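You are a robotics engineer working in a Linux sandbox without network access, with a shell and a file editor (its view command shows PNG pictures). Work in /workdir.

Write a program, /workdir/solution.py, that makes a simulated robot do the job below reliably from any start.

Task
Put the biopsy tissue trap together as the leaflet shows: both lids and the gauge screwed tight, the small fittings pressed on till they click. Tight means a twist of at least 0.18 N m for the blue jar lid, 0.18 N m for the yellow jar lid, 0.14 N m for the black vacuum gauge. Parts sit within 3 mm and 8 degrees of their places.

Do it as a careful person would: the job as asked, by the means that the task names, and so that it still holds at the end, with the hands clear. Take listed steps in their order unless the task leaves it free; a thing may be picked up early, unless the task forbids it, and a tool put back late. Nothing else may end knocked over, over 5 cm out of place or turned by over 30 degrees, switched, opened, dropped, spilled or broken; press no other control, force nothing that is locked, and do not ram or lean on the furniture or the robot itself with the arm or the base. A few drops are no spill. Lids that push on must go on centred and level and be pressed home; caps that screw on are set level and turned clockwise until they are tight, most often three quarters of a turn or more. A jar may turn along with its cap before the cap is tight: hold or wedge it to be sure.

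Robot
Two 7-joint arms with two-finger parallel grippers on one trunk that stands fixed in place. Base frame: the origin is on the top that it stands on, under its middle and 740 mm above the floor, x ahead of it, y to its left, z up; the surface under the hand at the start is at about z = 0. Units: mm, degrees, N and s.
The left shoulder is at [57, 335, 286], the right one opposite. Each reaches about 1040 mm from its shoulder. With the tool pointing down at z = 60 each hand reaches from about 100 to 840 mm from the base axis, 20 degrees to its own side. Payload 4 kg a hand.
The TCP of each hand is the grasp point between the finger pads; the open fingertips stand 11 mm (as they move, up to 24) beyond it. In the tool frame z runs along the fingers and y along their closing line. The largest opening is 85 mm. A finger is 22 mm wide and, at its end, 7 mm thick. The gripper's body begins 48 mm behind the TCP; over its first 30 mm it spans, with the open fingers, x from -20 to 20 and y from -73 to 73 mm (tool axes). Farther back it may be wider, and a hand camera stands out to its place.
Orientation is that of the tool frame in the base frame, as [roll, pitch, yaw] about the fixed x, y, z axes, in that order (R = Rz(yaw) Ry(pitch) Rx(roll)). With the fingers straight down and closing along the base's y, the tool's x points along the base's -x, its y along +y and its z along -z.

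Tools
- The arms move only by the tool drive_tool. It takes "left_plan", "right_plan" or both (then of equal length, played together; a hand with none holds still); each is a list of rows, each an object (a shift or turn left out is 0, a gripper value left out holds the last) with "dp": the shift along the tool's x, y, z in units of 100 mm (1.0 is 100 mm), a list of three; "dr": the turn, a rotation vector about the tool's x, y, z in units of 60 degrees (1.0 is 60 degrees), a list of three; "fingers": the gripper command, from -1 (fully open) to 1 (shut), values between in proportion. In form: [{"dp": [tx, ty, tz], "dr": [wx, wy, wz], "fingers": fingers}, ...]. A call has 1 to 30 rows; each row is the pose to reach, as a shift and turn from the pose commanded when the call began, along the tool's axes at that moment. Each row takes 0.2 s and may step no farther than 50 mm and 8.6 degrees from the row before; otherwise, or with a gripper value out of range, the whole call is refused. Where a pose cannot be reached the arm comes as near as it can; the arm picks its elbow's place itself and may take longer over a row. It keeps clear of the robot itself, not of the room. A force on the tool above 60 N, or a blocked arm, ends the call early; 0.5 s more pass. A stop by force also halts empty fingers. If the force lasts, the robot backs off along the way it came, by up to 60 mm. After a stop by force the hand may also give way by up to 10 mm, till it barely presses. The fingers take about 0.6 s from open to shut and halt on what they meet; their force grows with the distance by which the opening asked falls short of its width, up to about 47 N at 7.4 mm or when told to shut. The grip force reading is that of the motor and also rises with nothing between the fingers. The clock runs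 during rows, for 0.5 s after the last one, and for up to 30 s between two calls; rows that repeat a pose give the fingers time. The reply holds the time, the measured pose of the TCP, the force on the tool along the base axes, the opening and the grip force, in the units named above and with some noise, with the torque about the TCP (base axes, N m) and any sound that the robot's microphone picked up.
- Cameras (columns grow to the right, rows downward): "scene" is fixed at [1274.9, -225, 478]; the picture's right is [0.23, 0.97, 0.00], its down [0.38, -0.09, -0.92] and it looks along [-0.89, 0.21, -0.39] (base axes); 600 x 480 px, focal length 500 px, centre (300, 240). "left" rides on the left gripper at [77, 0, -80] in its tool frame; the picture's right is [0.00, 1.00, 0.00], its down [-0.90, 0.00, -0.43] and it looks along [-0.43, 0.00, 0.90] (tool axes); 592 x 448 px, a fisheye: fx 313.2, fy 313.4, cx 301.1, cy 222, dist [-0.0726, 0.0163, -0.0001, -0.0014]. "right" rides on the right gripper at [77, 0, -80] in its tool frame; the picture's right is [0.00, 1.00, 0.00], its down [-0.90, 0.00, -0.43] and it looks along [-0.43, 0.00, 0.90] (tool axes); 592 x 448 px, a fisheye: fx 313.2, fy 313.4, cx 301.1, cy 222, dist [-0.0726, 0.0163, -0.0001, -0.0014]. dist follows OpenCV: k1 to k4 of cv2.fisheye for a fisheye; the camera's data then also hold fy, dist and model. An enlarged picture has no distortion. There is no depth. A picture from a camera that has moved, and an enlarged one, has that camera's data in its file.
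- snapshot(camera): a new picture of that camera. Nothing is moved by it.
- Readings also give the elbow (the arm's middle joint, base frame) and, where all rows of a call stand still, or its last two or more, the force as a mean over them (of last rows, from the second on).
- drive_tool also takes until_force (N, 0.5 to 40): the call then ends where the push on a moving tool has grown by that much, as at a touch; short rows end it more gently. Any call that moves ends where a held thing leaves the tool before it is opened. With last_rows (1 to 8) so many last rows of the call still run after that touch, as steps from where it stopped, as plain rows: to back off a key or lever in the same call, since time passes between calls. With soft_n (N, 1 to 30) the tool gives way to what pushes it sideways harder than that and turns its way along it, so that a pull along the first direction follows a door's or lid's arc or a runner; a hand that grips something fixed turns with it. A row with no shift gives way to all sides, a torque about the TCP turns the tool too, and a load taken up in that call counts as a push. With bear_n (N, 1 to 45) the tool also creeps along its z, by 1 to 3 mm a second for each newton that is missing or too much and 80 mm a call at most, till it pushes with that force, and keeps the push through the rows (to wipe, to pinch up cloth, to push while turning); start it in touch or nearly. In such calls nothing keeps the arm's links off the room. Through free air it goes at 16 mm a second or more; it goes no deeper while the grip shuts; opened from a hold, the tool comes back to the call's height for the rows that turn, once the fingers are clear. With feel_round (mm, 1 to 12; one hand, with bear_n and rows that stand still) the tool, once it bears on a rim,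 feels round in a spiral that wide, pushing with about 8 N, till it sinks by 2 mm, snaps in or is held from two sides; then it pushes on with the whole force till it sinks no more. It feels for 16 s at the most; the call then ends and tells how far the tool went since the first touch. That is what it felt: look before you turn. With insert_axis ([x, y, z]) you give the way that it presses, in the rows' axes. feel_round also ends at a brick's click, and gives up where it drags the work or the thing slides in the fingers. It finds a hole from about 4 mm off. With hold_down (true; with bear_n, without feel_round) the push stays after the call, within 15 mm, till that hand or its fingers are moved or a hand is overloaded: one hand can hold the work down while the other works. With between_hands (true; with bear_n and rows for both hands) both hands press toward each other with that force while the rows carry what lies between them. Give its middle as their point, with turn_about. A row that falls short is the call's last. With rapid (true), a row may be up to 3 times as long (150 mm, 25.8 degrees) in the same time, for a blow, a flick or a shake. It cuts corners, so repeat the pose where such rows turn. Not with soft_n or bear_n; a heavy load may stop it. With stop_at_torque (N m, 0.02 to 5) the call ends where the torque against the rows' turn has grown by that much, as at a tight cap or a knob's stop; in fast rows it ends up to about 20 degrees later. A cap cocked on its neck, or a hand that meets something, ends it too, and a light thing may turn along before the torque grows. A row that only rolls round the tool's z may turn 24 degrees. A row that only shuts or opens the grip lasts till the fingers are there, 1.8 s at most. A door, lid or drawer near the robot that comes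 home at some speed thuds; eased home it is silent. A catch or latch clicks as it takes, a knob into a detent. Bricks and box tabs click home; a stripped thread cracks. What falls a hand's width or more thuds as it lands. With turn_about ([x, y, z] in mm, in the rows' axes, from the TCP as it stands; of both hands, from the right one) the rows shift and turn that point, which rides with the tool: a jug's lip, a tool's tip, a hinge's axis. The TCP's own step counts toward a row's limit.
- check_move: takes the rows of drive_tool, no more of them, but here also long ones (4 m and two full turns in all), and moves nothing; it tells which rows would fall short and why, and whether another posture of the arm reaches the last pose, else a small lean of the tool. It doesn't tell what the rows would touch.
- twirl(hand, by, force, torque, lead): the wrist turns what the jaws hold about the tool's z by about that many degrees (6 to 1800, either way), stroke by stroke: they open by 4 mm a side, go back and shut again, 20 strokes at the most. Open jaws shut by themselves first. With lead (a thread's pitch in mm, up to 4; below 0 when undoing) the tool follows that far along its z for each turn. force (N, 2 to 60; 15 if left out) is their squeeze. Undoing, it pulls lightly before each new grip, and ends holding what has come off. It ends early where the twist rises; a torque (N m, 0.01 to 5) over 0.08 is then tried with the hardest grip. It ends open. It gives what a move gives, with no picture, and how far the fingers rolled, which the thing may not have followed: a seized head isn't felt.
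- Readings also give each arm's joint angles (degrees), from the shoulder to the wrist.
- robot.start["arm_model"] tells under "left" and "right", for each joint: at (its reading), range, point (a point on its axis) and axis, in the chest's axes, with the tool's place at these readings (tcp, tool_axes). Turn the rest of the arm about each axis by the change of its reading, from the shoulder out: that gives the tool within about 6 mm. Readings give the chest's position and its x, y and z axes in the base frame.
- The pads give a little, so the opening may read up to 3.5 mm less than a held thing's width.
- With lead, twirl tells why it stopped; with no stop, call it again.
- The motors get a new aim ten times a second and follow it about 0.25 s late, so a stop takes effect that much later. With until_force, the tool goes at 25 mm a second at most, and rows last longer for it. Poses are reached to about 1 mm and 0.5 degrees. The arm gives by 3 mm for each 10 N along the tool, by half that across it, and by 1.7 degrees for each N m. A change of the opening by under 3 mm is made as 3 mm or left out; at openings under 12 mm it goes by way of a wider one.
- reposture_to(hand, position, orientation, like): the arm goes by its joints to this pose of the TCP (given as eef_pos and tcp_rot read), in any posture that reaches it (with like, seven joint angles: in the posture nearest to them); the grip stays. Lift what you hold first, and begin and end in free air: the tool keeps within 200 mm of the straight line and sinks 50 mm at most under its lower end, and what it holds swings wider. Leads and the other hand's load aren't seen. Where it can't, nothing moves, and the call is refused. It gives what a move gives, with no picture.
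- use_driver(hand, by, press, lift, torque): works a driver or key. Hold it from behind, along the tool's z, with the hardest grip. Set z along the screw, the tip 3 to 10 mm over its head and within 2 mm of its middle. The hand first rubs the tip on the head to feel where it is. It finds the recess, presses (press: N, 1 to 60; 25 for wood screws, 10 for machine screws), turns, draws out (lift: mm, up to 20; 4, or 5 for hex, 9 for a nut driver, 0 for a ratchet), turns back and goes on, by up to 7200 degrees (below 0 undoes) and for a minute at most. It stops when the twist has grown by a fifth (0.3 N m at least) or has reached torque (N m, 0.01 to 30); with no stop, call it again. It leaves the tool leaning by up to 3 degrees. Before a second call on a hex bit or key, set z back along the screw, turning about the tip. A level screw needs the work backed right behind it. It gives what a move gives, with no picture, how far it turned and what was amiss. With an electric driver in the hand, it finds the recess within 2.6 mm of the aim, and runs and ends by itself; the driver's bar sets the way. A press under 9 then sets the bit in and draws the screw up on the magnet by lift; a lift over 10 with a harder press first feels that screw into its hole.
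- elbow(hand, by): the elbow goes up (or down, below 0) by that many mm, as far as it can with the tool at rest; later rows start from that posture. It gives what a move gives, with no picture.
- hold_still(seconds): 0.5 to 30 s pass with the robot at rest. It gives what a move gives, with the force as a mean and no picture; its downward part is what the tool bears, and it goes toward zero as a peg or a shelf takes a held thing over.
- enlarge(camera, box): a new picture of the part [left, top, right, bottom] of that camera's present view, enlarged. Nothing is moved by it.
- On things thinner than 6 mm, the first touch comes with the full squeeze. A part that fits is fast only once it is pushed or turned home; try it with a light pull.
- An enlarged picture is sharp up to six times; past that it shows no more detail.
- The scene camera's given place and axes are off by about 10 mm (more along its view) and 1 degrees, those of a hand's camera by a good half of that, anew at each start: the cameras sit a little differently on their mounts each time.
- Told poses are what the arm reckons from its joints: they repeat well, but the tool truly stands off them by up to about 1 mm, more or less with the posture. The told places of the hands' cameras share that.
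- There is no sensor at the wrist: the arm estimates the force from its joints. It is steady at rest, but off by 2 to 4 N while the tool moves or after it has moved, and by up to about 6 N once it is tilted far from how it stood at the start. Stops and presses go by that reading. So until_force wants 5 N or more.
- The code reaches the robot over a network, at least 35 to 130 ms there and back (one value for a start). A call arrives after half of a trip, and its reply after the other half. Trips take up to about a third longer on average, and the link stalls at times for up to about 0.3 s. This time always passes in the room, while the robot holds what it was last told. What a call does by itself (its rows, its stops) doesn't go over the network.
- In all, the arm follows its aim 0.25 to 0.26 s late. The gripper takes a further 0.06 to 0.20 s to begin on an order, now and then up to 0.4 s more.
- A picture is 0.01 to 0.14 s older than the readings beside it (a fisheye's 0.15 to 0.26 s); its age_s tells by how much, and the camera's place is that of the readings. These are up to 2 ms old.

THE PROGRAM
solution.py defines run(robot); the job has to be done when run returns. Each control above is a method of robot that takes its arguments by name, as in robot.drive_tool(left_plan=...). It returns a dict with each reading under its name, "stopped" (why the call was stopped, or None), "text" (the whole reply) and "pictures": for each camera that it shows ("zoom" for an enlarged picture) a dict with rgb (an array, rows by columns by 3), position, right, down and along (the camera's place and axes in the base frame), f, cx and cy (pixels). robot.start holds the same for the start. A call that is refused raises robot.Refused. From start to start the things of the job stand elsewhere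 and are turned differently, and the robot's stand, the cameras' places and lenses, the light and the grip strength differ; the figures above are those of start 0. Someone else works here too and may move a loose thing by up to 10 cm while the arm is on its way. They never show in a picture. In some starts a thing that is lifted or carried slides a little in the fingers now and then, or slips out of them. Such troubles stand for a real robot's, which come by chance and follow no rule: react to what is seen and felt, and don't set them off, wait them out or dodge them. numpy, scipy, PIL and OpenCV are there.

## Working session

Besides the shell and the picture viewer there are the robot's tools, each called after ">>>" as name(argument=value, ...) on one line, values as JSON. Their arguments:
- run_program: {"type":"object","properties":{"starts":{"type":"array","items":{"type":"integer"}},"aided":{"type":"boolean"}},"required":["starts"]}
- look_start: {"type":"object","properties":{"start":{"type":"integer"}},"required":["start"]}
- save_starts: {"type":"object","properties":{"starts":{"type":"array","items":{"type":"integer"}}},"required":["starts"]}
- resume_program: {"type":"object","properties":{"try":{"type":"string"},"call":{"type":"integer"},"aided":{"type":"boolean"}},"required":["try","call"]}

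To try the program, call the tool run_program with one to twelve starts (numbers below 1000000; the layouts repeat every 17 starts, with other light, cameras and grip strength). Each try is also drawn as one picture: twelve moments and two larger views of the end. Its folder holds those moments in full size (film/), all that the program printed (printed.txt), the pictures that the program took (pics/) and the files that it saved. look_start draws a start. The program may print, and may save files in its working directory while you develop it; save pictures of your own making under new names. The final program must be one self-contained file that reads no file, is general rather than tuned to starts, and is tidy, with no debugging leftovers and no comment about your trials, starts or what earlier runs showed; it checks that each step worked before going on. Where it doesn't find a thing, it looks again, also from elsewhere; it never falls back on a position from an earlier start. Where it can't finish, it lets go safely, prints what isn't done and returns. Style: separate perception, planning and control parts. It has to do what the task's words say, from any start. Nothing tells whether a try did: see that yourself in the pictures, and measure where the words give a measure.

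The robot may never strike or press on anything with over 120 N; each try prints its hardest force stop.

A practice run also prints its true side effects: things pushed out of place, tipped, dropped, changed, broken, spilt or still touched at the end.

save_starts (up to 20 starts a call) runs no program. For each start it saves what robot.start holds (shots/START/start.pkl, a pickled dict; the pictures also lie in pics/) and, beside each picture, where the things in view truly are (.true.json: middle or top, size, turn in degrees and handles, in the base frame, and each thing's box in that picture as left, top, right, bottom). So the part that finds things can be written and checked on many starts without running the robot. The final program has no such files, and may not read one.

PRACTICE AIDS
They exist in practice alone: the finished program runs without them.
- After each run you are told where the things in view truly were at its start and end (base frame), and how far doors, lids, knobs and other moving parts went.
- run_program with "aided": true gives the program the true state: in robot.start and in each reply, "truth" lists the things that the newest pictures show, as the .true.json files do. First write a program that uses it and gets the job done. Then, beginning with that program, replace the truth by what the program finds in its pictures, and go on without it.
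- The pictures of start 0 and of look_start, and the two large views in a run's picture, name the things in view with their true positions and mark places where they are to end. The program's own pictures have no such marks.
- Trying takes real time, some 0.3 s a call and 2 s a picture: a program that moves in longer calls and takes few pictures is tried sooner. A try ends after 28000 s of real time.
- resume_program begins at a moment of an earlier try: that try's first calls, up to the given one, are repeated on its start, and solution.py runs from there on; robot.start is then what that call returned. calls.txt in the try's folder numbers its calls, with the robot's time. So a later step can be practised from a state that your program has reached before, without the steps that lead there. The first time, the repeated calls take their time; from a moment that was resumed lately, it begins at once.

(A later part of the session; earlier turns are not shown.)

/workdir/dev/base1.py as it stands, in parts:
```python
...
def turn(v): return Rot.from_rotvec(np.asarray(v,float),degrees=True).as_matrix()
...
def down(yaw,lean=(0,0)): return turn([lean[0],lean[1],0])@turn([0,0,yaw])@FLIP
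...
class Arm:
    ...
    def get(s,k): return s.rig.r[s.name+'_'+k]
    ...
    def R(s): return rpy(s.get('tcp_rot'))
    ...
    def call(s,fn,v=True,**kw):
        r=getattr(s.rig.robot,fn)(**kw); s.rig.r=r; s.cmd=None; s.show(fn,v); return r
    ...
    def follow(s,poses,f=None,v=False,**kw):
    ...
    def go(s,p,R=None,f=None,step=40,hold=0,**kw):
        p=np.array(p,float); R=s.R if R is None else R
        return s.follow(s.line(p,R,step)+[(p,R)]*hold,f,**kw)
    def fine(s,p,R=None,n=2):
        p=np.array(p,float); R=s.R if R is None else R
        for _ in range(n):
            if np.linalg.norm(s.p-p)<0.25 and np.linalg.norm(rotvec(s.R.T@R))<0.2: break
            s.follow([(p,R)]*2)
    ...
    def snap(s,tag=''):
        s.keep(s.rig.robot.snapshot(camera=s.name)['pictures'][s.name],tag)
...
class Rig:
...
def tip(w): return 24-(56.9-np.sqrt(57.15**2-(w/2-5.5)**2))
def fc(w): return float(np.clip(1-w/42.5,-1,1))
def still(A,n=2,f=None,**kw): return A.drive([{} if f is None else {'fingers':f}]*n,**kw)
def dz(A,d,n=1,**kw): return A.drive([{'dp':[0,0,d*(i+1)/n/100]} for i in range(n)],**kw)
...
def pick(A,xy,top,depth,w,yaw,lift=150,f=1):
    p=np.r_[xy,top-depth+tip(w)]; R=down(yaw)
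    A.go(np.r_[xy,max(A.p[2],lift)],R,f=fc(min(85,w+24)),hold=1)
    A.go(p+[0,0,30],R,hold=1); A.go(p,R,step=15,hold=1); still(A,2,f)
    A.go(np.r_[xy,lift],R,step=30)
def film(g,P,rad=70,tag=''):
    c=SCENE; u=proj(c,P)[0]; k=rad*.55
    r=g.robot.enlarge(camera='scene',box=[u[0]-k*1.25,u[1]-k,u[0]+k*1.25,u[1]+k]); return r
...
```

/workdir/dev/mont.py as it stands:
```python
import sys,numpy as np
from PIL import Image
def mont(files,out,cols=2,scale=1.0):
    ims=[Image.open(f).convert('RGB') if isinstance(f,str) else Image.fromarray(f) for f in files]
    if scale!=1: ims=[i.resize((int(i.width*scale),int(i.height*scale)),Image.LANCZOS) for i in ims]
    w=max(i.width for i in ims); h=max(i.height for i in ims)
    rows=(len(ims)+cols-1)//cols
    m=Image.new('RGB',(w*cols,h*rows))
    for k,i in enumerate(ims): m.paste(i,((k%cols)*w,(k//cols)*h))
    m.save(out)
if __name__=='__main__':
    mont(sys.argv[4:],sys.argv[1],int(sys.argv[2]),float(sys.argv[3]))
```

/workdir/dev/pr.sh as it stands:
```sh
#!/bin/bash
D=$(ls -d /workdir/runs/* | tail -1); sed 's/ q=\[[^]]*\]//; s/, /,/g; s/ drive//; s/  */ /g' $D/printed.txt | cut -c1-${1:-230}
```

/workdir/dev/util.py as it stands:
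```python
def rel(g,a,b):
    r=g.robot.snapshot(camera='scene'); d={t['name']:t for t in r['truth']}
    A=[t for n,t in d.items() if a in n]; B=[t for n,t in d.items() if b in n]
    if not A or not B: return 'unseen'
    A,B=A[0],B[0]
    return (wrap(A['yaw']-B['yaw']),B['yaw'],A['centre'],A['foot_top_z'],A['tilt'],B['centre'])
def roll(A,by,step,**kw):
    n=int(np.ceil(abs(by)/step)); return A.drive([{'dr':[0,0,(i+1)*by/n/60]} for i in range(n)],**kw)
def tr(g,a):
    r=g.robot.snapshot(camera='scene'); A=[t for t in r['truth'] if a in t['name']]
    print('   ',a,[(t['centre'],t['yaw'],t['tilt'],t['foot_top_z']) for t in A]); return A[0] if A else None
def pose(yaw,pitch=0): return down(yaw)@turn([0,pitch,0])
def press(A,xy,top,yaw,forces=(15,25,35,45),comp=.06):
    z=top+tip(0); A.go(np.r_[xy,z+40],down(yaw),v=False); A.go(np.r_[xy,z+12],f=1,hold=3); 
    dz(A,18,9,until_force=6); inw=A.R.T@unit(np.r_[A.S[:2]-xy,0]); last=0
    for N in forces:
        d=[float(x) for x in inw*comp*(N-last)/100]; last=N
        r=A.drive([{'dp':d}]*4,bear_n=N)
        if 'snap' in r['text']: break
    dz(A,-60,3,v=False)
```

>>> resume_program(try="runs/020_start0", call=404, aided=true)

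```text
start 0: the program ran to its end; ended at 708 s after 57 calls; force stops 0; side effects: none; picture: runs/021_start0/film.png
truly, at the start (base frame, mm): trap stand middle [411.0, 15.0, 16.0], turned 124.0 degrees; collecting jar middle [578.0, -256.0, 39.0], turned 135.0 degrees; overflow jar middle [508.0, -185.0, 32.0], turned 135.0 degrees; green tissue basket middle [641.0, -194.0, 42.0], turned 135.0 degrees; white float cage middle [610.0, -71.0, 35.0], turned 42.0 degrees; orange float middle [231.0, 81.0, 18.0], turned 135.0 degrees; grey link pipe middle [275.0, 244.0, 24.0], turned -164.0 degrees; blue jar lid middle [706.0, -129.0, 20.0], turned 135.0 degrees; yellow jar lid middle [540.0, 121.0, 16.0], turned -150.0 degrees; purple check valve middle [220.0, 293.0, 13.0], turned -176.0 degrees; white air filter middle [171.0, 131.0, 22.0], turned 45.0 degrees; silver hose barb middle [318.0, 191.0, 20.0], turned 135.0 degrees; black vacuum gauge middle [269.0, 141.0, 17.0], turned 135.0 degrees; red regulator knob middle [221.0, 170.0, 13.0], turned 42.0 degrees; brass silencer middle [135.0, 78.0, 9.0], turned 25.0 degrees; trap leaflet middle [257.0, -212.0, 133.0], turned 139.0 degrees
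truly, at the end (base frame, mm): trap stand middle [411.0, 15.0, 16.0], turned 123.0 degrees; collecting jar middle [409.0, -37.0, 41.0], turned 108.0 degrees; overflow jar middle [364.0, 33.0, 34.0], turned -63.0 degrees; green tissue basket middle [409.0, -37.0, 48.0], turned 111.0 degrees; white float cage middle [363.0, 33.0, 41.0], turned -143.0 degrees; grey link pipe middle [275.0, 244.0, 24.0], turned -164.0 degrees; blue jar lid middle [409.0, -37.0, 84.0], turned 12.0 degrees; yellow jar lid middle [364.0, 33.0, 70.0], turned -25.0 degrees; purple check valve middle [590.0, -150.0, 21.0], turned -106.0 degrees; white air filter middle [171.0, 131.0, 22.0], turned 45.0 degrees; silver hose barb middle [492.0, -26.0, 38.0], turned 101.0 degrees; black vacuum gauge middle [466.0, 14.0, 35.0], turned -180.0 degrees; red regulator knob middle [433.0, 64.0, 31.0], turned 96.0 degrees; brass silencer middle [135.0, 78.0, 9.0], turned 25.0 degrees; trap jar tray middle [608.0, -155.0, 6.0], turned 135.0 degrees; trap leaflet middle [257.0, -212.0, 133.0], turned 139.0 degrees
.8] Mz=0.03 op=38.0 ff=47.0
(-146.0, 123.0, [467.0, 15.0, 36.0], [23.0, 49.0], 0, [412.0, 14.0, 16.0])
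653.0 r drive p=[466.5  14.7  59.5] y=-0.3 F=[1.1, 1.2, -0.6] Mz=0.18 op=38.0 ff=46.5
(144.0, 123.0, [467.0, 15.0, 35.0], [22.0, 48.0], 0, [412.0, 14.0, 16.0])
662.4 r drive p=[467.   14.9  58.7] y=0.4 F=[3.0, 0.3, 0.3] Mz=0.39 op=37.5 ff=45.7
(74.0, 123.0, [467.0, 15.0, 35.0], [22.0, 48.0], 0, [412.0, 14.0, 16.0])
670.4 r drive p=[466.4  14.3  59. ] y=52.6 F=[0.2, -0.6, -0.2] Mz=0.15 op=37.5 ff=46.0 stopped in row 5 (right hand): the torque grew by the amount asked
(57.0, 123.0, [466.0, 14.0, 35.0], [22.0, 48.0], 0, [411.0, 15.0, 16.0])
w: [430.0, -277.0, 479.9]
right joints allow a turn about the tool's z of: [230.0, -210.0]
chest position: [-0.0, 0.0, 285.8]
chest axes: [[1.0, 0.0, 0.0], [0.0, 1.0, 0.0], [0.0, 0.0, 1.0]]
stopped in row 5 (right hand): the torque grew by the amount asked; the commanded pose is now the measured one
680.2 r drive p=[217.9 289.3  35.9] y=94.3 F=[-2.0, 0.1, 7.3] Mz=0.24 op=17.7 ff=46.8
690.9 r drive p=[ 589.9 -151.1   37.2] y=108.2 F=[-0.3, 0.6, 1.3] Mz=0.32 op=17.7 ff=47.3 stopped in row 3 (right hand): touch
692.3 r drive p=[ 590.  -151.    37.2] y=108.2 F=[0.0, 0.8, 0.9] Mz=0.31 op=36.1 ff=0.0
    valve [([587.0, -151.0, 13.0], -161.0, 90, [1.0, 25.0])]
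695.2 r drive p=[ 586.8 -138.7   71.8] y=107.7 F=[1.9, -0.2, 1.1] Mz=0.01 op=36.1 ff=0.1
696.8 r drive p=[ 586.  -137.9   31.5] y=108.2 F=[0.9, 1.0, 3.5] Mz=-0.08 op=36.1 ff=0.0
698.3 r drive p=[ 586.  -138.    31.6] y=108.2 F=[0.8, 0.9, 3.5] Mz=-0.06 op=17.7 ff=46.9
    valve [([590.0, -150.0, 13.0], -160.0, 90, [0.0, 25.0])]
703.0 r drive p=[ 595.6 -168.2   35.5] y=107.9 F=[-1.4, 2.0, 0.0] Mz=0.17 op=17.7 ff=46.6
[-33.3 101.7 -94.1  62.6  45.4  79.5  85.5]
    valve [([590.0, -150.0, 23.0], -106.0, 2, [7.0, 40.0])]
704.6 r drive p=[ 595.5 -168.2   32.9] y=107.9 F=[-2.0, 1.4, 0.6] Mz=0.1 op=17.7 ff=46.5 stopped in row 4 (right hand): touch
    valve [([590.0, -150.0, 21.0], -106.0, 2, [4.0, 38.0])]
706.1 r drive p=[ 595.5 -168.3   32.9] y=107.9 F=[-1.5, 1.2, 0.2] Mz=0.1 op=36.3 ff=0.0
707.9 r drive p=[ 609.1 -207.6   84.4] y=107.9 F=[-1.5, 2.2, -0.4] Mz=0.11 op=36.3 ff=0.1
    valve [([590.0, -150.0, 21.0], -106.0, 0, [4.0, 37.0])]
['stopped', 'text', 'right hand would fall short', 'truth', 'pictures'] right hand would fall short: row 3 (row 3: joint 4 at its end (1 is at the shoulder); short by 541.0 mm and 0.0 degrees; no clear posture reaches the last pose from here)
```

```bash
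cd /workdir && dev/pr.sh 400 | head -32
```

```text
624.1 l p=[493.5 -24.7 79.6] y=-55.9 F=[-0.6,0.0,0.2] Mz=-0.02 op=0.0 ff=37.1 stopped in row 8 (left hand): touch
625.5 l p=[494. -25.6 79.4] y=-55.9 F=[-2.6,1.3,15.8] Mz=0.02 op=0.0 ff=36.8
627.0 l p=[493.5 -25. 78.3] y=-55.9 F=[-2.7,3.6,24.1] Mz=-0.03 op=0.0 ff=36.4 heard: snap
 barb [([493.0,-25.0,38.0],101.0,0,[22.0,54.0])]
643.5 r p=[466.6 14.8 58.9] y=0.2 F=[3.5,0.2,0.8] Mz=0.03 op=38.0 ff=47.0
(-146.0,123.0,[467.0,15.0,36.0],[23.0,49.0],0,[412.0,14.0,16.0])
653.0 r p=[466.5 14.7 59.5] y=-0.3 F=[1.1,1.2,-0.6] Mz=0.18 op=38.0 ff=46.5
(144.0,123.0,[467.0,15.0,35.0],[22.0,48.0],0,[412.0,14.0,16.0])
662.4 r p=[467. 14.9 58.7] y=0.4 F=[3.0,0.3,0.3] Mz=0.39 op=37.5 ff=45.7
(74.0,123.0,[467.0,15.0,35.0],[22.0,48.0],0,[412.0,14.0,16.0])
670.4 r p=[466.4 14.3 59. ] y=52.6 F=[0.2,-0.6,-0.2] Mz=0.15 op=37.5 ff=46.0 stopped in row 5 (right hand): the torque grew by the amount asked
(57.0,123.0,[466.0,14.0,35.0],[22.0,48.0],0,[411.0,15.0,16.0])
w: [430.0,-277.0,479.9]
right joints allow a turn about the tool's z of: [230.0,-210.0]
chest position: [-0.0,0.0,285.8]
chest axes: [[1.0,0.0,0.0],[0.0,1.0,0.0],[0.0,0.0,1.0]]
stopped in row 5 (right hand): the torque grew by the amount asked; the commanded pose is now the measured one
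680.2 r p=[217.9 289.3 35.9] y=94.3 F=[-2.0,0.1,7.3] Mz=0.24 op=17.7 ff=46.8
690.9 r p=[ 589.9 -151.1 37.2] y=108.2 F=[-0.3,0.6,1.3] Mz=0.32 op=17.7 ff=47.3 stopped in row 3 (right hand): touch
692.3 r p=[ 590. -151. 37.2] y=108.2 F=[0.0,0.8,0.9] Mz=0.31 op=36.1 ff=0.0
 valve [([587.0,-151.0,13.0],-161.0,90,[1.0,25.0])]
695.2 r p=[ 586.8 -138.7 71.8] y=107.7 F=[1.9,-0.2,1.1] Mz=0.01 op=36.1 ff=0.1
696.8 r p=[ 586. -137.9 31.5] y=108.2 F=[0.9,1.0,3.5] Mz=-0.08 op=36.1 ff=0.0
698.3 r p=[ 586. -138. 31.6] y=108.2 F=[0.8,0.9,3.5] Mz=-0.06 op=17.7 ff=46.9
 valve [([590.0,-150.0,13.0],-160.0,90,[0.0,25.0])]
703.0 r p=[ 595.6 -168.2 35.5] y=107.9 F=[-1.4,2.0,0.0] Mz=0.17 op=17.7 ff=46.6
[-33.3 101.7 -94.1 62.6 45.4 79.5 85.5]
 valve [([590.0,-150.0,23.0],-106.0,2,[7.0,40.0])]
704.6 r p=[ 595.5 -168.2 32.9] y=107.9 F=[-2.0,1.4,0.6] Mz=0.1 op=17.7 ff=46.5 stopped in row 4 (right hand): touch
 valve [([590.0,-150.0,21.0],-106.0,2,[4.0,38.0])]
706.1 r p=[ 595.5 -168.3 32.9] y=107.9 F=[-1.5,1.2,0.2] Mz=0.1 op=36.3 ff=0.0
707.9 r p=[ 609.1 -207.6 84.4] y=107.9 F=[-1.5,2.2,-0.4] Mz=0.11 op=36.3 ff=0.1
```

```bash
cd /workdir && tail -2 runs/021_start0/calls.txt; cat > dev/e12.py <<'EOF'
def up(A):
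    p=A.p; t=A.rig.r['clock']; A.call('elbow',v=False,hand=A.name,by=600); print('  elbow',A.get('elbow'),A.q,A.p-p,A.rig.r['clock']-t)
def run(robot):
    g=Rig(robot); L,A=g.L,g.Rt
    A.go([590,-150,120],down(40)); print(A.get('elbow'),A.q); up(A)
    pick(A,[590,-150],4+22,13,18,40,lift=170)
    def put(name,tg,z,top,w,yaw=34):
        A.go(np.r_[tg,190],down(yaw),hold=1); A.go(np.r_[tg,z+6],hold=1); A.fine(np.r_[tg,z+6])
        dz(A,20,10,until_force=7); tr(g,name); still(A,2,fc(w+12)); A.go(np.r_[tg,top+60],v=False)
        press(A,tg,top,yaw); tr(g,name); tr(g,'lid')
    put('valve',np.array([409.3,-37]),99+9+tip(18),124,18)
    u=turn([0,0,-45])@[1,0,0]; G=np.array([170.8,130.7,22])+(20-23.5)*u
    A.go([400,50,230],down(20),f=fc(54)); A.go(G+[0,0,190],down(-45)); up(A)
    A.go(G+[0,0,70],hold=1); A.go(G+[0,0,tip(36)-9],hold=1,step=15); still(A,2,1)
    A.go(G+[0,0,200]); H=np.array([590,-150,22.]); a=108
    A.go([450,100,230],down(30)); A.go(H+[0,0,190],down(a)); up(A); A.go(H+[0,0,tip(36)-9+6],hold=1); dz(A,10,5,until_force=6); still(A,2,fc(54))
    A.go(H+[0,0,70]); tr(g,'filter')
    def at(P,pitch,s=6): R=pose(a,pitch); return (P-(tip(36)-s)*R[:,2],R)
    A.follow([at(H+[0,0,40],-33*k/5) for k in range(1,6)],v=True); print(A.get('elbow'),A.q)
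    A.follow([at(H+[0,0,40-10*k],-33) for k in (1,2,3,4,4)],v=True); still(A,2,1); tr(g,'filter')
    A.follow([at(H+[0,0,10*k],-33) for k in (1,2,3)]+[at(H+[0,0,30],-33+90*k/13) for k in range(1,14)]+[at(H+[0,0,k],57) for k in (20,10,10)],v=True); print(A.get('elbow'),A.q); tr(g,'filter')
    A.follow([at(H+[0,0,10-2*k],57) for k in range(1,8)],v=True,until_force=6); tr(g,'filter')
    still(A,2,fc(54)); p=A.p; R=A.R; A.follow([(p-R[:,2]*10*k+[0,0,8*k],R) for k in range(1,6)],v=True); t=tr(g,'filter')
    A.go([590,-150,120],down(40)); up(A)
    pick(A,t['centre'][:2],4+24,9,36,40,lift=190)
    put('filter',np.array([363.6,32.8]),85+15+tip(36),124,36)
    A.go([400,50,240],down(20),f=fc(36)); A.go([275.8,244.2,200],down(16.3)); up(A)
    pick(A,[275.8,244.2],38,6,12,16.3,lift=210)
    tg=np.array([386.5,-2.1]); z=123+28+tip(12)
    A.go(np.r_[tg,210],down(123.2),hold=1); up(A); A.go(np.r_[tg,z+6],hold=1); A.fine(np.r_[tg,z+6]); A.snap('pipe')
    dz(A,20,10,until_force=7); tr(g,'pipe'); still(A,2,fc(30)); A.go(np.r_[tg,230],v=False)
    press(A,tg,156,123.2); tr(g,'pipe'); tr(g,'valve'); tr(g,'filter')
    press(A,np.array([409.3,-37])+[-3,5],156,123.2); tr(g,'pipe')
    press(A,np.array([363.6,32.8])-[-3,5],156,123.2); tr(g,'pipe')
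    A.go(A.p+[0,0,50]); film(g,np.r_[tg,100],140)
EOF
cat dev/base1.py dev/util.py dev/e12.py > solution.py
```

```text
460 708.0 s snapshot
461 708.1 s check_move
```

>>> resume_program(try="runs/021_start0", call=460, aided=true)

```text
start 0: the program crashed; ended at 714 s after 2 calls; force stops 0; side effects: none; picture: runs/022_start0/film.png
truly, at the start (base frame, mm): trap stand middle [411.0, 15.0, 16.0], turned 124.0 degrees; collecting jar middle [578.0, -256.0, 39.0], turned 135.0 degrees; overflow jar middle [508.0, -185.0, 32.0], turned 135.0 degrees; green tissue basket middle [641.0, -194.0, 42.0], turned 135.0 degrees; white float cage middle [610.0, -71.0, 35.0], turned 42.0 degrees; orange float middle [231.0, 81.0, 18.0], turned 135.0 degrees; grey link pipe middle [275.0, 244.0, 24.0], turned -164.0 degrees; blue jar lid middle [706.0, -129.0, 20.0], turned 135.0 degrees; yellow jar lid middle [540.0, 121.0, 16.0], turned -150.0 degrees; purple check valve middle [220.0, 293.0, 13.0], turned -176.0 degrees; white air filter middle [171.0, 131.0, 22.0], turned 45.0 degrees; silver hose barb middle [318.0, 191.0, 20.0], turned 135.0 degrees; black vacuum gauge middle [269.0, 141.0, 17.0], turned 135.0 degrees; red regulator knob middle [221.0, 170.0, 13.0], turned 42.0 degrees; brass silencer middle [135.0, 78.0, 9.0], turned 25.0 degrees; trap leaflet middle [257.0, -212.0, 133.0], turned 139.0 degrees
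truly, at the end (base frame, mm): trap stand middle [411.0, 15.0, 16.0], turned 123.0 degrees; collecting jar middle [409.0, -37.0, 41.0], turned 108.0 degrees; overflow jar middle [364.0, 33.0, 34.0], turned -63.0 degrees; green tissue basket middle [409.0, -37.0, 48.0], turned 111.0 degrees; white float cage middle [363.0, 33.0, 41.0], turned -143.0 degrees; grey link pipe middle [275.0, 244.0, 24.0], turned -164.0 degrees; blue jar lid middle [409.0, -37.0, 84.0], turned 12.0 degrees; yellow jar lid middle [364.0, 33.0, 70.0], turned -25.0 degrees; purple check valve middle [591.0, -151.0, 21.0], turned -99.0 degrees; white air filter middle [171.0, 131.0, 22.0], turned 45.0 degrees; silver hose barb middle [492.0, -26.0, 38.0], turned 101.0 degrees; black vacuum gauge middle [466.0, 14.0, 35.0], turned -180.0 degrees; red regulator knob middle [433.0, 64.0, 31.0], turned 96.0 degrees; brass silencer middle [135.0, 78.0, 9.0], turned 25.0 degrees; trap jar tray middle [608.0, -155.0, 6.0], turned 135.0 degrees; trap leaflet middle [257.0, -212.0, 133.0], turned 139.0 degrees
[411.1, -395.9, 508.0] [ -9.2  58.9 -62.1  75.9  52.   74.8 -13.7]
Traceback (most recent call last):
  File "solution.py", line 148, in run
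    A.go([590,-150,120],down(40)); print(A.get('elbow'),A.q); up(A)
                                                              ~~^^^
  File "solution.py", line 145, in up
    p=A.p; t=A.rig.r['clock']; A.call('elbow',v=False,hand=A.name,by=600); print('  elbow',A.get('elbow'),A.q,A.p-p,A.rig.r['clock']-t)
                               ~~~~~~^^^^^^^^^^^^^^^^^^^^^^^^^^^^^^^^^^^^
  File "solution.py", line 39, in call
    r=getattr(s.rig.robot,fn)(**kw); s.rig.r=r; s.cmd=None; s.show(fn,v); return r
Refused: 600 is not a number from -400 to 400
```

```bash
cd /workdir && dev/pr.sh 400 | head -52
```

```text
[411.1,-395.9,508.0] [ -9.2 58.9 -62.1 75.9 52. 74.8 -13.7]
Traceback (most recent call last):
 File "solution.py",line 148,in run
 A.go([590,-150,120],down(40)); print(A.get('elbow'),A.q); up(A)
 ~~^^^
 File "solution.py",line 145,in up
 p=A.p; t=A.rig.r['clock']; A.call('elbow',v=False,hand=A.name,by=600); print(' elbow',A.get('elbow'),A.q,A.p-p,A.rig.r['clock']-t)
 ~~~~~~^^^^^^^^^^^^^^^^^^^^^^^^^^^^^^^^^^^^
 File "solution.py",line 39,in call
 r=getattr(s.rig.robot,fn)(**kw); s.rig.r=r; s.cmd=None; s.show(fn,v); return r
Refused: 600 is not a number from -400 to 400
```

```bash
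cd /workdir && sed -i 's/by=600/by=400/; s/A.go(\[590,-150,120\],down(40)); print/A.go(A.p+[0,0,50]); A.go([590,-150,120],down(40)); print/' dev/e12.py && cat dev/base1.py dev/util.py dev/e12.py > solution.py
```

```text
(no output)
```

>>> resume_program(try="runs/021_start0", call=460, aided=true)

```text
start 0: the program ran to its end; ended at 882 s after 123 calls; force stops 0; side effects: none; picture: runs/023_start0/film.png
truly, at the start (base frame, mm): trap stand middle [411.0, 15.0, 16.0], turned 124.0 degrees; collecting jar middle [578.0, -256.0, 39.0], turned 135.0 degrees; overflow jar middle [508.0, -185.0, 32.0], turned 135.0 degrees; green tissue basket middle [641.0, -194.0, 42.0], turned 135.0 degrees; white float cage middle [610.0, -71.0, 35.0], turned 42.0 degrees; orange float middle [231.0, 81.0, 18.0], turned 135.0 degrees; grey link pipe middle [275.0, 244.0, 24.0], turned -164.0 degrees; blue jar lid middle [706.0, -129.0, 20.0], turned 135.0 degrees; yellow jar lid middle [540.0, 121.0, 16.0], turned -150.0 degrees; purple check valve middle [220.0, 293.0, 13.0], turned -176.0 degrees; white air filter middle [171.0, 131.0, 22.0], turned 45.0 degrees; silver hose barb middle [318.0, 191.0, 20.0], turned 135.0 degrees; black vacuum gauge middle [269.0, 141.0, 17.0], turned 135.0 degrees; red regulator knob middle [221.0, 170.0, 13.0], turned 42.0 degrees; brass silencer middle [135.0, 78.0, 9.0], turned 25.0 degrees; trap leaflet middle [257.0, -212.0, 133.0], turned 139.0 degrees
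truly, at the end (base frame, mm): trap stand middle [411.0, 15.0, 16.0], turned 123.0 degrees; collecting jar middle [409.0, -37.0, 41.0], turned 108.0 degrees; overflow jar middle [364.0, 34.0, 34.0], turned -63.0 degrees; green tissue basket middle [409.0, -37.0, 48.0], turned 111.0 degrees; white float cage middle [363.0, 35.0, 41.0], turned -143.0 degrees; grey link pipe middle [387.0, -1.0, 133.0], turned -57.0 degrees; blue jar lid middle [409.0, -37.0, 84.0], turned 12.0 degrees; yellow jar lid middle [364.0, 34.0, 70.0], turned -25.0 degrees; purple check valve middle [409.0, -37.0, 107.0], turned -110.0 degrees; white air filter middle [364.0, 34.0, 100.0], turned -135.0 degrees; silver hose barb middle [492.0, -26.0, 38.0], turned 101.0 degrees; black vacuum gauge middle [466.0, 14.0, 35.0], turned -180.0 degrees; red regulator knob middle [433.0, 64.0, 31.0], turned 96.0 degrees; brass silencer middle [135.0, 78.0, 9.0], turned 25.0 degrees; trap leaflet middle [257.0, -212.0, 133.0], turned 139.0 degrees; trap fittings tray middle [255.0, 198.0, 6.0], turned 135.0 degrees
[54.0, 85.0])]
823.7 r elbow p=[276.4 244.  200.2] y=16.4 F=[0.6, 0.4, 0.9] Mz=0.38 op=36.1 ff=0.1 right hand out of reach, approached as far as the arm can: row 1
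  elbow [180.0, -49.0, 575.1] [ 68.   46.6  -2.8  55.5   2.1  77.8 -54. ] [-0.1  0.  -0.1] 0.900000000000091
830.0 r drive p=[275.7 244.9  56.3] y=15.9 F=[0.7, 0.7, 1.4] Mz=0.35 op=12.0 ff=46.9
836.9 r elbow p=[386.9  -2.5 208.8] y=123.2 F=[0.6, 2.2, -0.7] Mz=0.11 op=12.0 ff=46.4 right hand out of reach, approached as far as the arm can: row 1
  elbow [227.9, -233.8, 659.9] [ 31.3  27.6 -20.1  91.2  10.1  62.9  69.2] [0.1 0.3 0.1] 1.2999999999999545
843.0 r drive p=[386.6  -1.8 164.2] y=123.2 F=[-0.1, 0.9, 1.9] Mz=0.38 op=12.0 ff=46.6 stopped in row 10 (right hand): touch
    pipe [([386.0, -2.0, 133.0], -57.0, 1, [112.0, 153.0])]
844.4 r drive p=[386.6  -1.8 164.2] y=123.2 F=[0.2, 1.2, 1.0] Mz=0.39 op=30.4 ff=0.0
850.0 r drive p=[386.8  -1.9 174.5] y=123.2 F=[0.3, 0.7, 3.8] Mz=0.36 op=0.0 ff=36.8
851.5 r drive p=[387.   -1.8 174.1] y=123.1 F=[1.0, -0.7, 15.0] Mz=0.39 op=0.0 ff=37.1
852.9 r drive p=[387.2  -0.9 173.7] y=123.2 F=[0.3, -1.2, 24.1] Mz=0.28 op=0.0 ff=36.9
854.3 r drive p=[388.2   0.  173.4] y=123.2 F=[-1.6, -2.6, 34.6] Mz=0.23 op=0.0 ff=36.4
855.7 r drive p=[388.3   0.1 173.4] y=123.2 F=[-1.7, -4.2, 44.5] Mz=0.22 op=0.0 ff=37.0
    pipe [([387.0, -1.0, 133.0], -57.0, 0, [112.0, 153.0])]
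    valve [([409.0, -37.0, 107.0], -110.0, 0, [90.0, 123.0])]
    filter [([364.0, 34.0, 100.0], -135.0, 0, [76.0, 123.0])]
862.0 r drive p=[406.6 -31.9 174.2] y=123.3 F=[0.1, 0.9, 2.4] Mz=0.13 op=0.0 ff=34.7
863.4 r drive p=[407.  -31.6 173.6] y=123.3 F=[-0.4, -0.9, 14.6] Mz=0.2 op=0.0 ff=37.4
864.8 r drive p=[407.5 -31.3 173.5] y=123.4 F=[-2.4, -1.9, 26.4] Mz=0.27 op=0.0 ff=36.9
866.3 r drive p=[408.2 -31.  173.3] y=123.4 F=[-3.7, -3.3, 35.6] Mz=0.21 op=0.0 ff=36.9
867.7 r drive p=[408.3 -31.  173.2] y=123.4 F=[-3.7, -4.0, 44.5] Mz=0.15 op=0.0 ff=37.2
    pipe [([386.0, -2.0, 133.0], -57.0, 0, [112.0, 153.0])]
874.0 r drive p=[366.7  28.  174.5] y=123.3 F=[0.1, -0.7, 3.3] Mz=0.49 op=0.0 ff=35.0
875.4 r drive p=[366.3  29.4 174.8] y=123.3 F=[-1.4, 0.3, 16.1] Mz=0.29 op=0.0 ff=35.0
876.8 r drive p=[366.6  29.9 174.4] y=123.2 F=[-1.8, -1.7, 25.4] Mz=0.28 op=0.0 ff=34.9
878.2 r drive p=[367.1  30.1 174.3] y=123.3 F=[-2.9, -1.0, 35.4] Mz=0.37 op=0.0 ff=34.8
879.7 r drive p=[367.4  30.4 174.2] y=123.2 F=[-2.9, -1.9, 44.1] Mz=0.31 op=0.0 ff=34.2
    pipe [([387.0, -1.0, 133.0], -57.0, 0, [112.0, 153.0])]
```

```bash
cd /workdir && dev/pr.sh 400 | head -48
```

```text
[410.1,-394.0,511.0] [ -9. 58.5 -61.2 75.8 51. 74.3 -13. ]
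716.8 r elbow p=[ 589.9 -150.1 120.1] y=40.0 F=[0.3,1.7,0.6] Mz=0.25 op=36.3 ff=0.0 right hand out of reach,approached as far as the arm can: row 1
 elbow [356.1,-293.9,583.1] [ 8.1 45.3 -19.6 76.9 16. 60.3 9.7] [-0.8 -0.2 -0.6] 2.2999999999999545
721.9 r p=[ 589.7 -150.3 37.1] y=40.0 F=[1.8,0.4,0.3] Mz=0.45 op=17.9 ff=46.4
730.7 r p=[410.5 -37.4 130.7] y=34.1 F=[0.1,0.5,2.6] Mz=0.29 op=17.9 ff=47.0 stopped in row 6 (right hand): touch
 valve [([410.0,-37.0,114.0],-106.0,0,[98.0,131.0])]
732.0 r p=[410.4 -37.4 130.6] y=34.1 F=[0.5,0.8,2.2] Mz=0.29 op=30.4 ff=0.1
737.8 r p=[409.9 -36.6 148.1] y=34.0 F=[0.9,0.8,2.0] Mz=0.26 op=0.0 ff=36.8 stopped in row 9 (right hand): touch
739.2 r p=[409.8 -35.9 147.7] y=34.0 F=[1.2,0.4,15.9] Mz=0.26 op=0.0 ff=37.6
740.6 r p=[409.9 -36.2 146.7] y=34.0 F=[1.0,-1.5,25.6] Mz=0.31 op=0.0 ff=36.5 heard: snap
 valve [([409.0,-37.0,107.0],-110.0,0,[90.0,123.0])]
 lid [([409.0,-37.0,84.0],12.0,0,[68.0,99.0]),([364.0,33.0,70.0],-25.0,0,[54.0,85.0])]
746.9 r elbow p=[168.7 133.5 211.9] y=-45.0 F=[0.3,0.5,1.0] Mz=0.26 op=54.5 ff=0.0 right hand out of reach,approached as far as the arm can: row 1
 elbow [117.1,-144.1,659.2] [ 74.6 27.5 -3.3 88.5 1.9 64. -123.3] [ 0.4 -0.1 -0.1] 0.8999999999999773
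752.0 r p=[168.1 133. 35.8] y=-45.0 F=[-0.1,1.1,0.3] Mz=0.35 op=35.2 ff=46.5
761.8 r elbow p=[ 590.2 -150.4 210.5] y=108.2 F=[-0.1,1.3,0.3] Mz=0.23 op=35.2 ff=46.9 right hand out of reach,approached as far as the arm can: row 1
 elbow [325.8,-295.0,609.9] [ 8.7 39.9 -19.2 68.9 12.7 73.3 80.8] [-0.1 0.3 0.2] 1.5
766.0 r p=[ 590.7 -149.2 35.8] y=108.2 F=[0.0,1.5,5.0] Mz=0.26 op=35.2 ff=46.5
767.4 r p=[ 590.7 -149.5 33.1] y=108.2 F=[0.0,1.4,1.4] Mz=0.38 op=53.6 ff=0.1
 filter [([589.0,-146.0,22.0],-162.0,90,[-3.0,47.0])]
771.7 r p=[ 587.4 -141.8 75.8] y=107.8 F=[1.1,-0.6,0.8] Mz=0.02 op=53.6 ff=0.1
[340.0,-130.9,529.1] [36.3 54.6 0.2 73.5 33.9 67.5 54. ]
773.3 r p=[ 586.9 -142.1 35.6] y=107.8 F=[2.9,0.4,2.2] Mz=-0.01 op=53.6 ff=0.1
774.8 r p=[ 586.8 -141.9 36.3] y=107.8 F=[2.4,0.5,2.4] Mz=-0.03 op=35.2 ff=46.4
 filter [([588.0,-146.0,22.0],-162.0,90,[-3.0,47.0])]
779.3 r p=[ 594.9 -163.6 41. ] y=108.2 F=[-1.9,2.7,0.4] Mz=0.15 op=35.2 ff=47.0
[428.0,-515.1,372.0] [-25.7 78.8 -44.7 63.1 -8.1 70.1 116.2]
 filter [([590.0,-150.0,37.0],-129.0,0,[13.0,61.0])]
781.7 r p=[ 594.3 -163.3 31.5] y=108.2 F=[-0.6,2.8,1.8] Mz=0.22 op=35.2 ff=46.9 stopped in row 7 (right hand): touch
 filter [([590.0,-150.0,28.0],-129.0,0,[4.0,51.0])]
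783.2 r p=[ 594.4 -163.3 31.4] y=108.2 F=[-0.4,2.9,1.3] Mz=0.23 op=54.1 ff=0.0
784.9 r p=[ 607.3 -203.5 98.6] y=108.2 F=[-0.7,2.7,-0.8] Mz=0.36 op=54.1 ff=0.0
 filter [([590.0,-150.0,28.0],-129.0,0,[4.0,51.0])]
790.0 r elbow p=[ 590.4 -150.7 120.3] y=39.8 F=[0.9,0.7,1.0] Mz=0.33 op=54.1 ff=0.1 right hand out of reach,approached as far as the arm can: row 1
 elbow [341.0,-254.2,590.0] [16.2 43.7 -4.3 77.2 3.4 59.2 18.8] [-0.1 0.3 -0.3] 0.8999999999999773
795.8 r p=[ 589.8 -149.9 42. ] y=40.3 F=[0.6,0.3,0.7] Mz=0.2 op=35.2 ff=46.3
805.9 r p=[363.8 32.9 115.3] y=33.8 F=[0.6,1.2,2.9] Mz=0.25 op=35.2 ff=46.6 stopped in row 10 (right hand): touch
 filter [([364.0,33.0,101.0],-135.0,0,[77.0,124.0])]
807.5 r p=[363.8 32.9 115.3] y=33.8 F=[0.7,1.2,2.2] Mz=0.25 op=48.1 ff=0.1
813.2 r p=[364.2 32.1 148.1] y=33.9 F=[0.7,1.4,1.9] Mz=0.2 op=0.0 ff=37.5 stopped in row 9 (right hand): touch
814.7 r p=[364.3 33.4 147.6] y=33.9 F=[0.2,0.8,14.8] Mz=0.24 op=0.0 ff=36.8
816.1 r p=[365.2 34.2 147.7] y=33.9 F=[-0.9,0.1,25.0] Mz=0.23 op=0.0 ff=37.2
817.5 r p=[365.1 34.5 146.5] y=33.9 F=[-2.2,-0.5,34.5] Mz=0.44 op=0.0 ff=37.0 heard: snap
 filter [([364.0,34.0,100.0],-135.0,0,[76.0,123.0])]
 lid [([409.0,-37.0,84.0],12.0,0,[68.0,99.0]),([364.0,34.0,70.0],-25.0,0,[54.0,85.0])]
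823.7 r elbow p=[276.4 244. 200.2] y=16.4 F=[0.6,0.4,0.9] Mz=0.38 op=36.1 ff=0.1 right hand out of reach,approached as far as the arm can: row 1
 elbow [180.0,-49.0,575.1] [ 68. 46.6 -2.8 55.5 2.1 77.8 -54. ] [-0.1 0. -0.1] 0.900000000000091
830.0 r p=[275.7 244.9 56.3] y=15.9 F=[0.7,0.7,1.4] Mz=0.35 op=12.0 ff=46.9
```

```bash
cd /workdir && ls runs/023_start0/pics runs/00[2-5]*/pics | grep -v json | head -70; python3 dev/mont.py /tmp/a.png 2 1 $(ls runs/023_start0/pics/*right.png | tail -1) $(ls runs/023_start0/pics/*zoom.png | tail -1)
```

```text
runs/002_start0/pics:
000_left.png
000_right.png
000_scene.png
001_zoom.png
002_zoom.png
003_zoom.png
004_zoom.png
005_zoom.png
006_zoom.png
007_zoom.png
008_zoom.png

runs/003_start0/pics:
000_left.png
000_right.png
000_scene.png
005_right.png
006_zoom.png
007_zoom.png
008_zoom.png
009_zoom.png
010_zoom.png
011_zoom.png
012_zoom.png
013_zoom.png
014_zoom.png
015_zoom.png
016_zoom.png
017_zoom.png

runs/004_start0/pics:
000_left.png
000_right.png
000_scene.png
002_right.png
003_zoom.png
005_zoom.png
009_zoom.png
010_zoom.png
011_zoom.png
012_zoom.png
013_zoom.png
020_zoom.png
021_zoom.png
022_zoom.png
023_zoom.png
024_zoom.png
025_zoom.png
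027_zoom.png
028_zoom.png
031_zoom.png
032_zoom.png
035_zoom.png

runs/005_start0/pics:
000_left.png
000_right.png
000_scene.png
010_zoom.png
012_zoom.png
015_zoom.png
017_zoom.png
020_zoom.png
022_zoom.png
024_zoom.png
025_zoom.png
026_zoom.png
027_zoom.png
```

View /tmp/a.png

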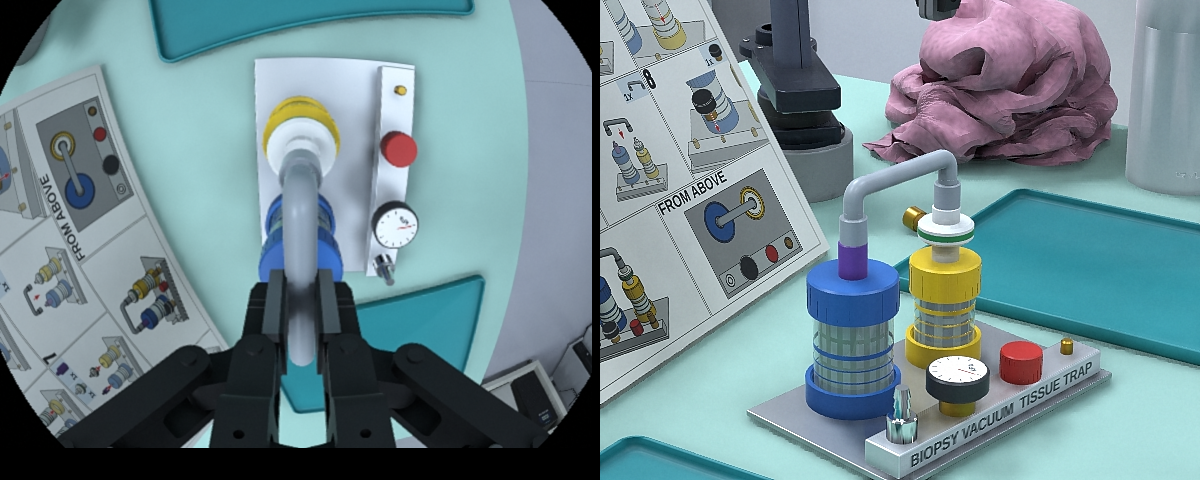

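```bash
cd /workdir && python3 dev/mont.py /tmp/a.png 5 0.5 runs/003_start0/pics/0{06,07,08,09,10,11,12,13,14,15}_zoom.png runs/002_start0/pics/00{1,2,3,4,5}_zoom.png; tail -3 runs/023_start0/calls.txt; cat > dev/e13.py <<'EOF'
def run(robot):
    g=Rig(robot); L,A=g.L,g.Rt
    tg=np.array([386.8,-1.5])
    A.go(np.r_[tg,210],down(123.2),f=fc(36),hold=3); A.go(np.r_[tg,164],hold=1,step=15); still(A,2,1)
    for k in range(5): dz(A,-1.5,2); tr(g,'pipe')
    dz(A,-8,2); tr(g,'pipe')
    for k in range(3): dz(A,5,3,until_force=7); tr(g,'pipe')
    still(A,4,bear_n=20); tr(g,'pipe')
    still(A,2,fc(30))
EOF
cat dev/base1.py dev/util.py dev/e13.py > solution.py
```

```text
581 881.0 s snapshot
582 882.2 s drive_tool
583 882.3 s enlarge
```

View /tmp/a.png

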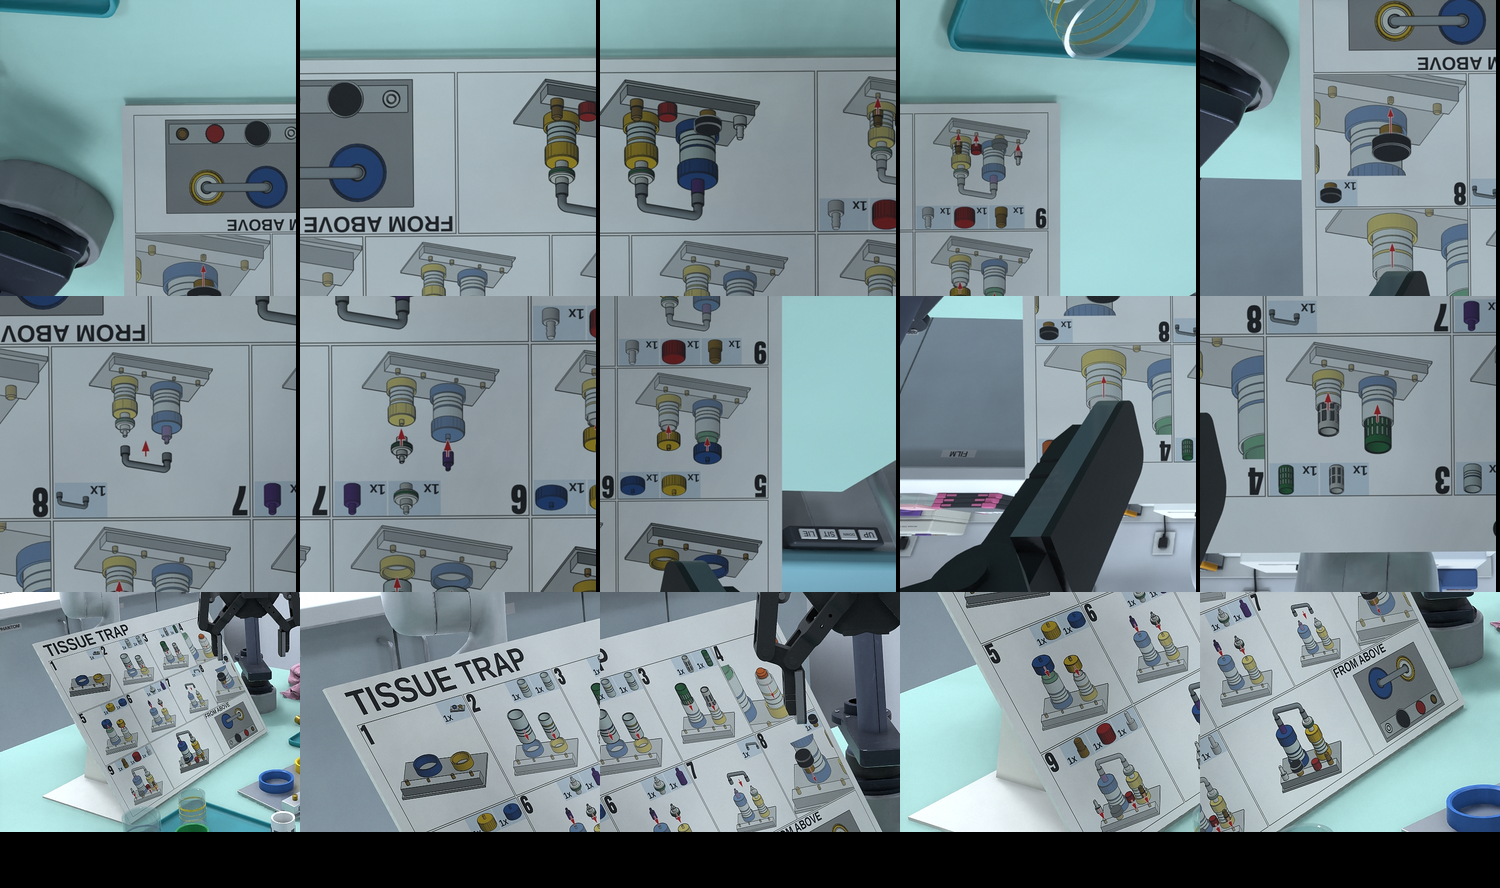

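>>> resume_program(try="runs/023_start0", call=582, aided=true)

```text
start 0: the program ran to its end; ended at 903 s after 24 calls; force stops 0; side effects: none; picture: runs/024_start0/film.png
truly, at the start (base frame, mm): trap stand middle [411.0, 15.0, 16.0], turned 124.0 degrees; collecting jar middle [578.0, -256.0, 39.0], turned 135.0 degrees; overflow jar middle [508.0, -185.0, 32.0], turned 135.0 degrees; green tissue basket middle [641.0, -194.0, 42.0], turned 135.0 degrees; white float cage middle [610.0, -71.0, 35.0], turned 42.0 degrees; orange float middle [231.0, 81.0, 18.0], turned 135.0 degrees; grey link pipe middle [275.0, 244.0, 24.0], turned -164.0 degrees; blue jar lid middle [706.0, -129.0, 20.0], turned 135.0 degrees; yellow jar lid middle [540.0, 121.0, 16.0], turned -150.0 degrees; purple check valve middle [220.0, 293.0, 13.0], turned -176.0 degrees; white air filter middle [171.0, 131.0, 22.0], turned 45.0 degrees; silver hose barb middle [318.0, 191.0, 20.0], turned 135.0 degrees; black vacuum gauge middle [269.0, 141.0, 17.0], turned 135.0 degrees; red regulator knob middle [221.0, 170.0, 13.0], turned 42.0 degrees; brass silencer middle [135.0, 78.0, 9.0], turned 25.0 degrees; trap leaflet middle [257.0, -212.0, 133.0], turned 139.0 degrees
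truly, at the end (base frame, mm): trap stand middle [411.0, 15.0, 16.0], turned 123.0 degrees; collecting jar middle [409.0, -37.0, 41.0], turned 108.0 degrees; overflow jar middle [364.0, 34.0, 34.0], turned -63.0 degrees; green tissue basket middle [409.0, -37.0, 48.0], turned 111.0 degrees; white float cage middle [363.0, 35.0, 41.0], turned -143.0 degrees; grey link pipe middle [387.0, -1.0, 133.0], turned -58.0 degrees; blue jar lid middle [409.0, -37.0, 84.0], turned 12.0 degrees; yellow jar lid middle [364.0, 34.0, 70.0], turned -25.0 degrees; purple check valve middle [409.0, -37.0, 107.0], turned -116.0 degrees; white air filter middle [364.0, 34.0, 100.0], turned -151.0 degrees; silver hose barb middle [492.0, -26.0, 38.0], turned 101.0 degrees; black vacuum gauge middle [466.0, 14.0, 35.0], turned -180.0 degrees; red regulator knob middle [433.0, 64.0, 31.0], turned 96.0 degrees; brass silencer middle [135.0, 78.0, 9.0], turned 25.0 degrees; trap leaflet middle [257.0, -212.0, 133.0], turned 139.0 degrees; trap fittings tray middle [255.0, 198.0, 6.0], turned 135.0 degrees
888.6 r drive p=[386.6  -2.  164.9] y=123.4 F=[1.1, 0.2, 1.4] Mz=0.34 op=12.0 ff=47.1
889.7 r drive p=[386.8  -2.2 165.7] y=123.4 F=[0.5, 0.1, -0.2] Mz=0.29 op=12.0 ff=46.7
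    pipe [([386.0, -1.0, 134.0], -56.0, 1, [113.0, 154.0])]
890.9 r drive p=[386.8  -2.1 166.8] y=123.4 F=[0.5, 0.7, 0.1] Mz=0.24 op=12.0 ff=46.6
    pipe [([386.0, -1.0, 135.0], -56.0, 1, [114.0, 155.0])]
892.0 r drive p=[387.   -2.1 168.7] y=123.4 F=[-0.1, 0.2, -0.4] Mz=0.29 op=12.0 ff=46.2
    pipe [([386.0, -1.0, 136.0], -56.0, 1, [116.0, 157.0])]
893.2 r drive p=[387.1  -2.1 170.4] y=123.4 F=[-0.3, 0.9, -0.9] Mz=0.29 op=12.0 ff=46.4
    pipe [([386.0, -1.0, 138.0], -56.0, 1, [118.0, 159.0])]
894.4 r drive p=[386.9  -2.1 171.3] y=123.4 F=[-0.2, 1.1, -1.0] Mz=0.34 op=12.0 ff=47.1
    pipe [([386.0, -1.0, 139.0], -57.0, 1, [119.0, 160.0])]
895.5 r drive p=[386.8  -2.  180.3] y=123.4 F=[1.1, 0.4, -1.2] Mz=0.24 op=12.0 ff=46.5
    pipe [([386.0, -1.0, 148.0], -57.0, 1, [128.0, 169.0])]
896.9 r drive p=[386.6  -2.3 174.7] y=123.4 F=[0.8, 0.8, 0.2] Mz=0.29 op=12.0 ff=46.5
    pipe [([386.0, -2.0, 142.0], -57.0, 1, [122.0, 163.0])]
898.2 r drive p=[387.   -1.8 169.6] y=123.4 F=[1.7, 0.5, 0.7] Mz=0.41 op=12.0 ff=46.6
    pipe [([386.0, -1.0, 137.0], -57.0, 1, [117.0, 158.0])]
899.6 r drive p=[386.7  -2.  164.8] y=123.4 F=[1.1, 1.6, 2.1] Mz=0.31 op=12.0 ff=46.6
    pipe [([386.0, -1.0, 133.0], -57.0, 1, [112.0, 153.0])]
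901.2 r drive p=[388.4  -0.8 164.4] y=123.3 F=[-1.1, -1.7, 19.3] Mz=0.2 op=12.0 ff=46.7
    pipe [([388.0, 0.0, 133.0], -57.0, 1, [112.0, 153.0])]
903.1 r drive p=[388.3  -0.8 164.4] y=123.3 F=[0.5, 1.1, 0.2] Mz=0.24 op=30.4 ff=0.2
```

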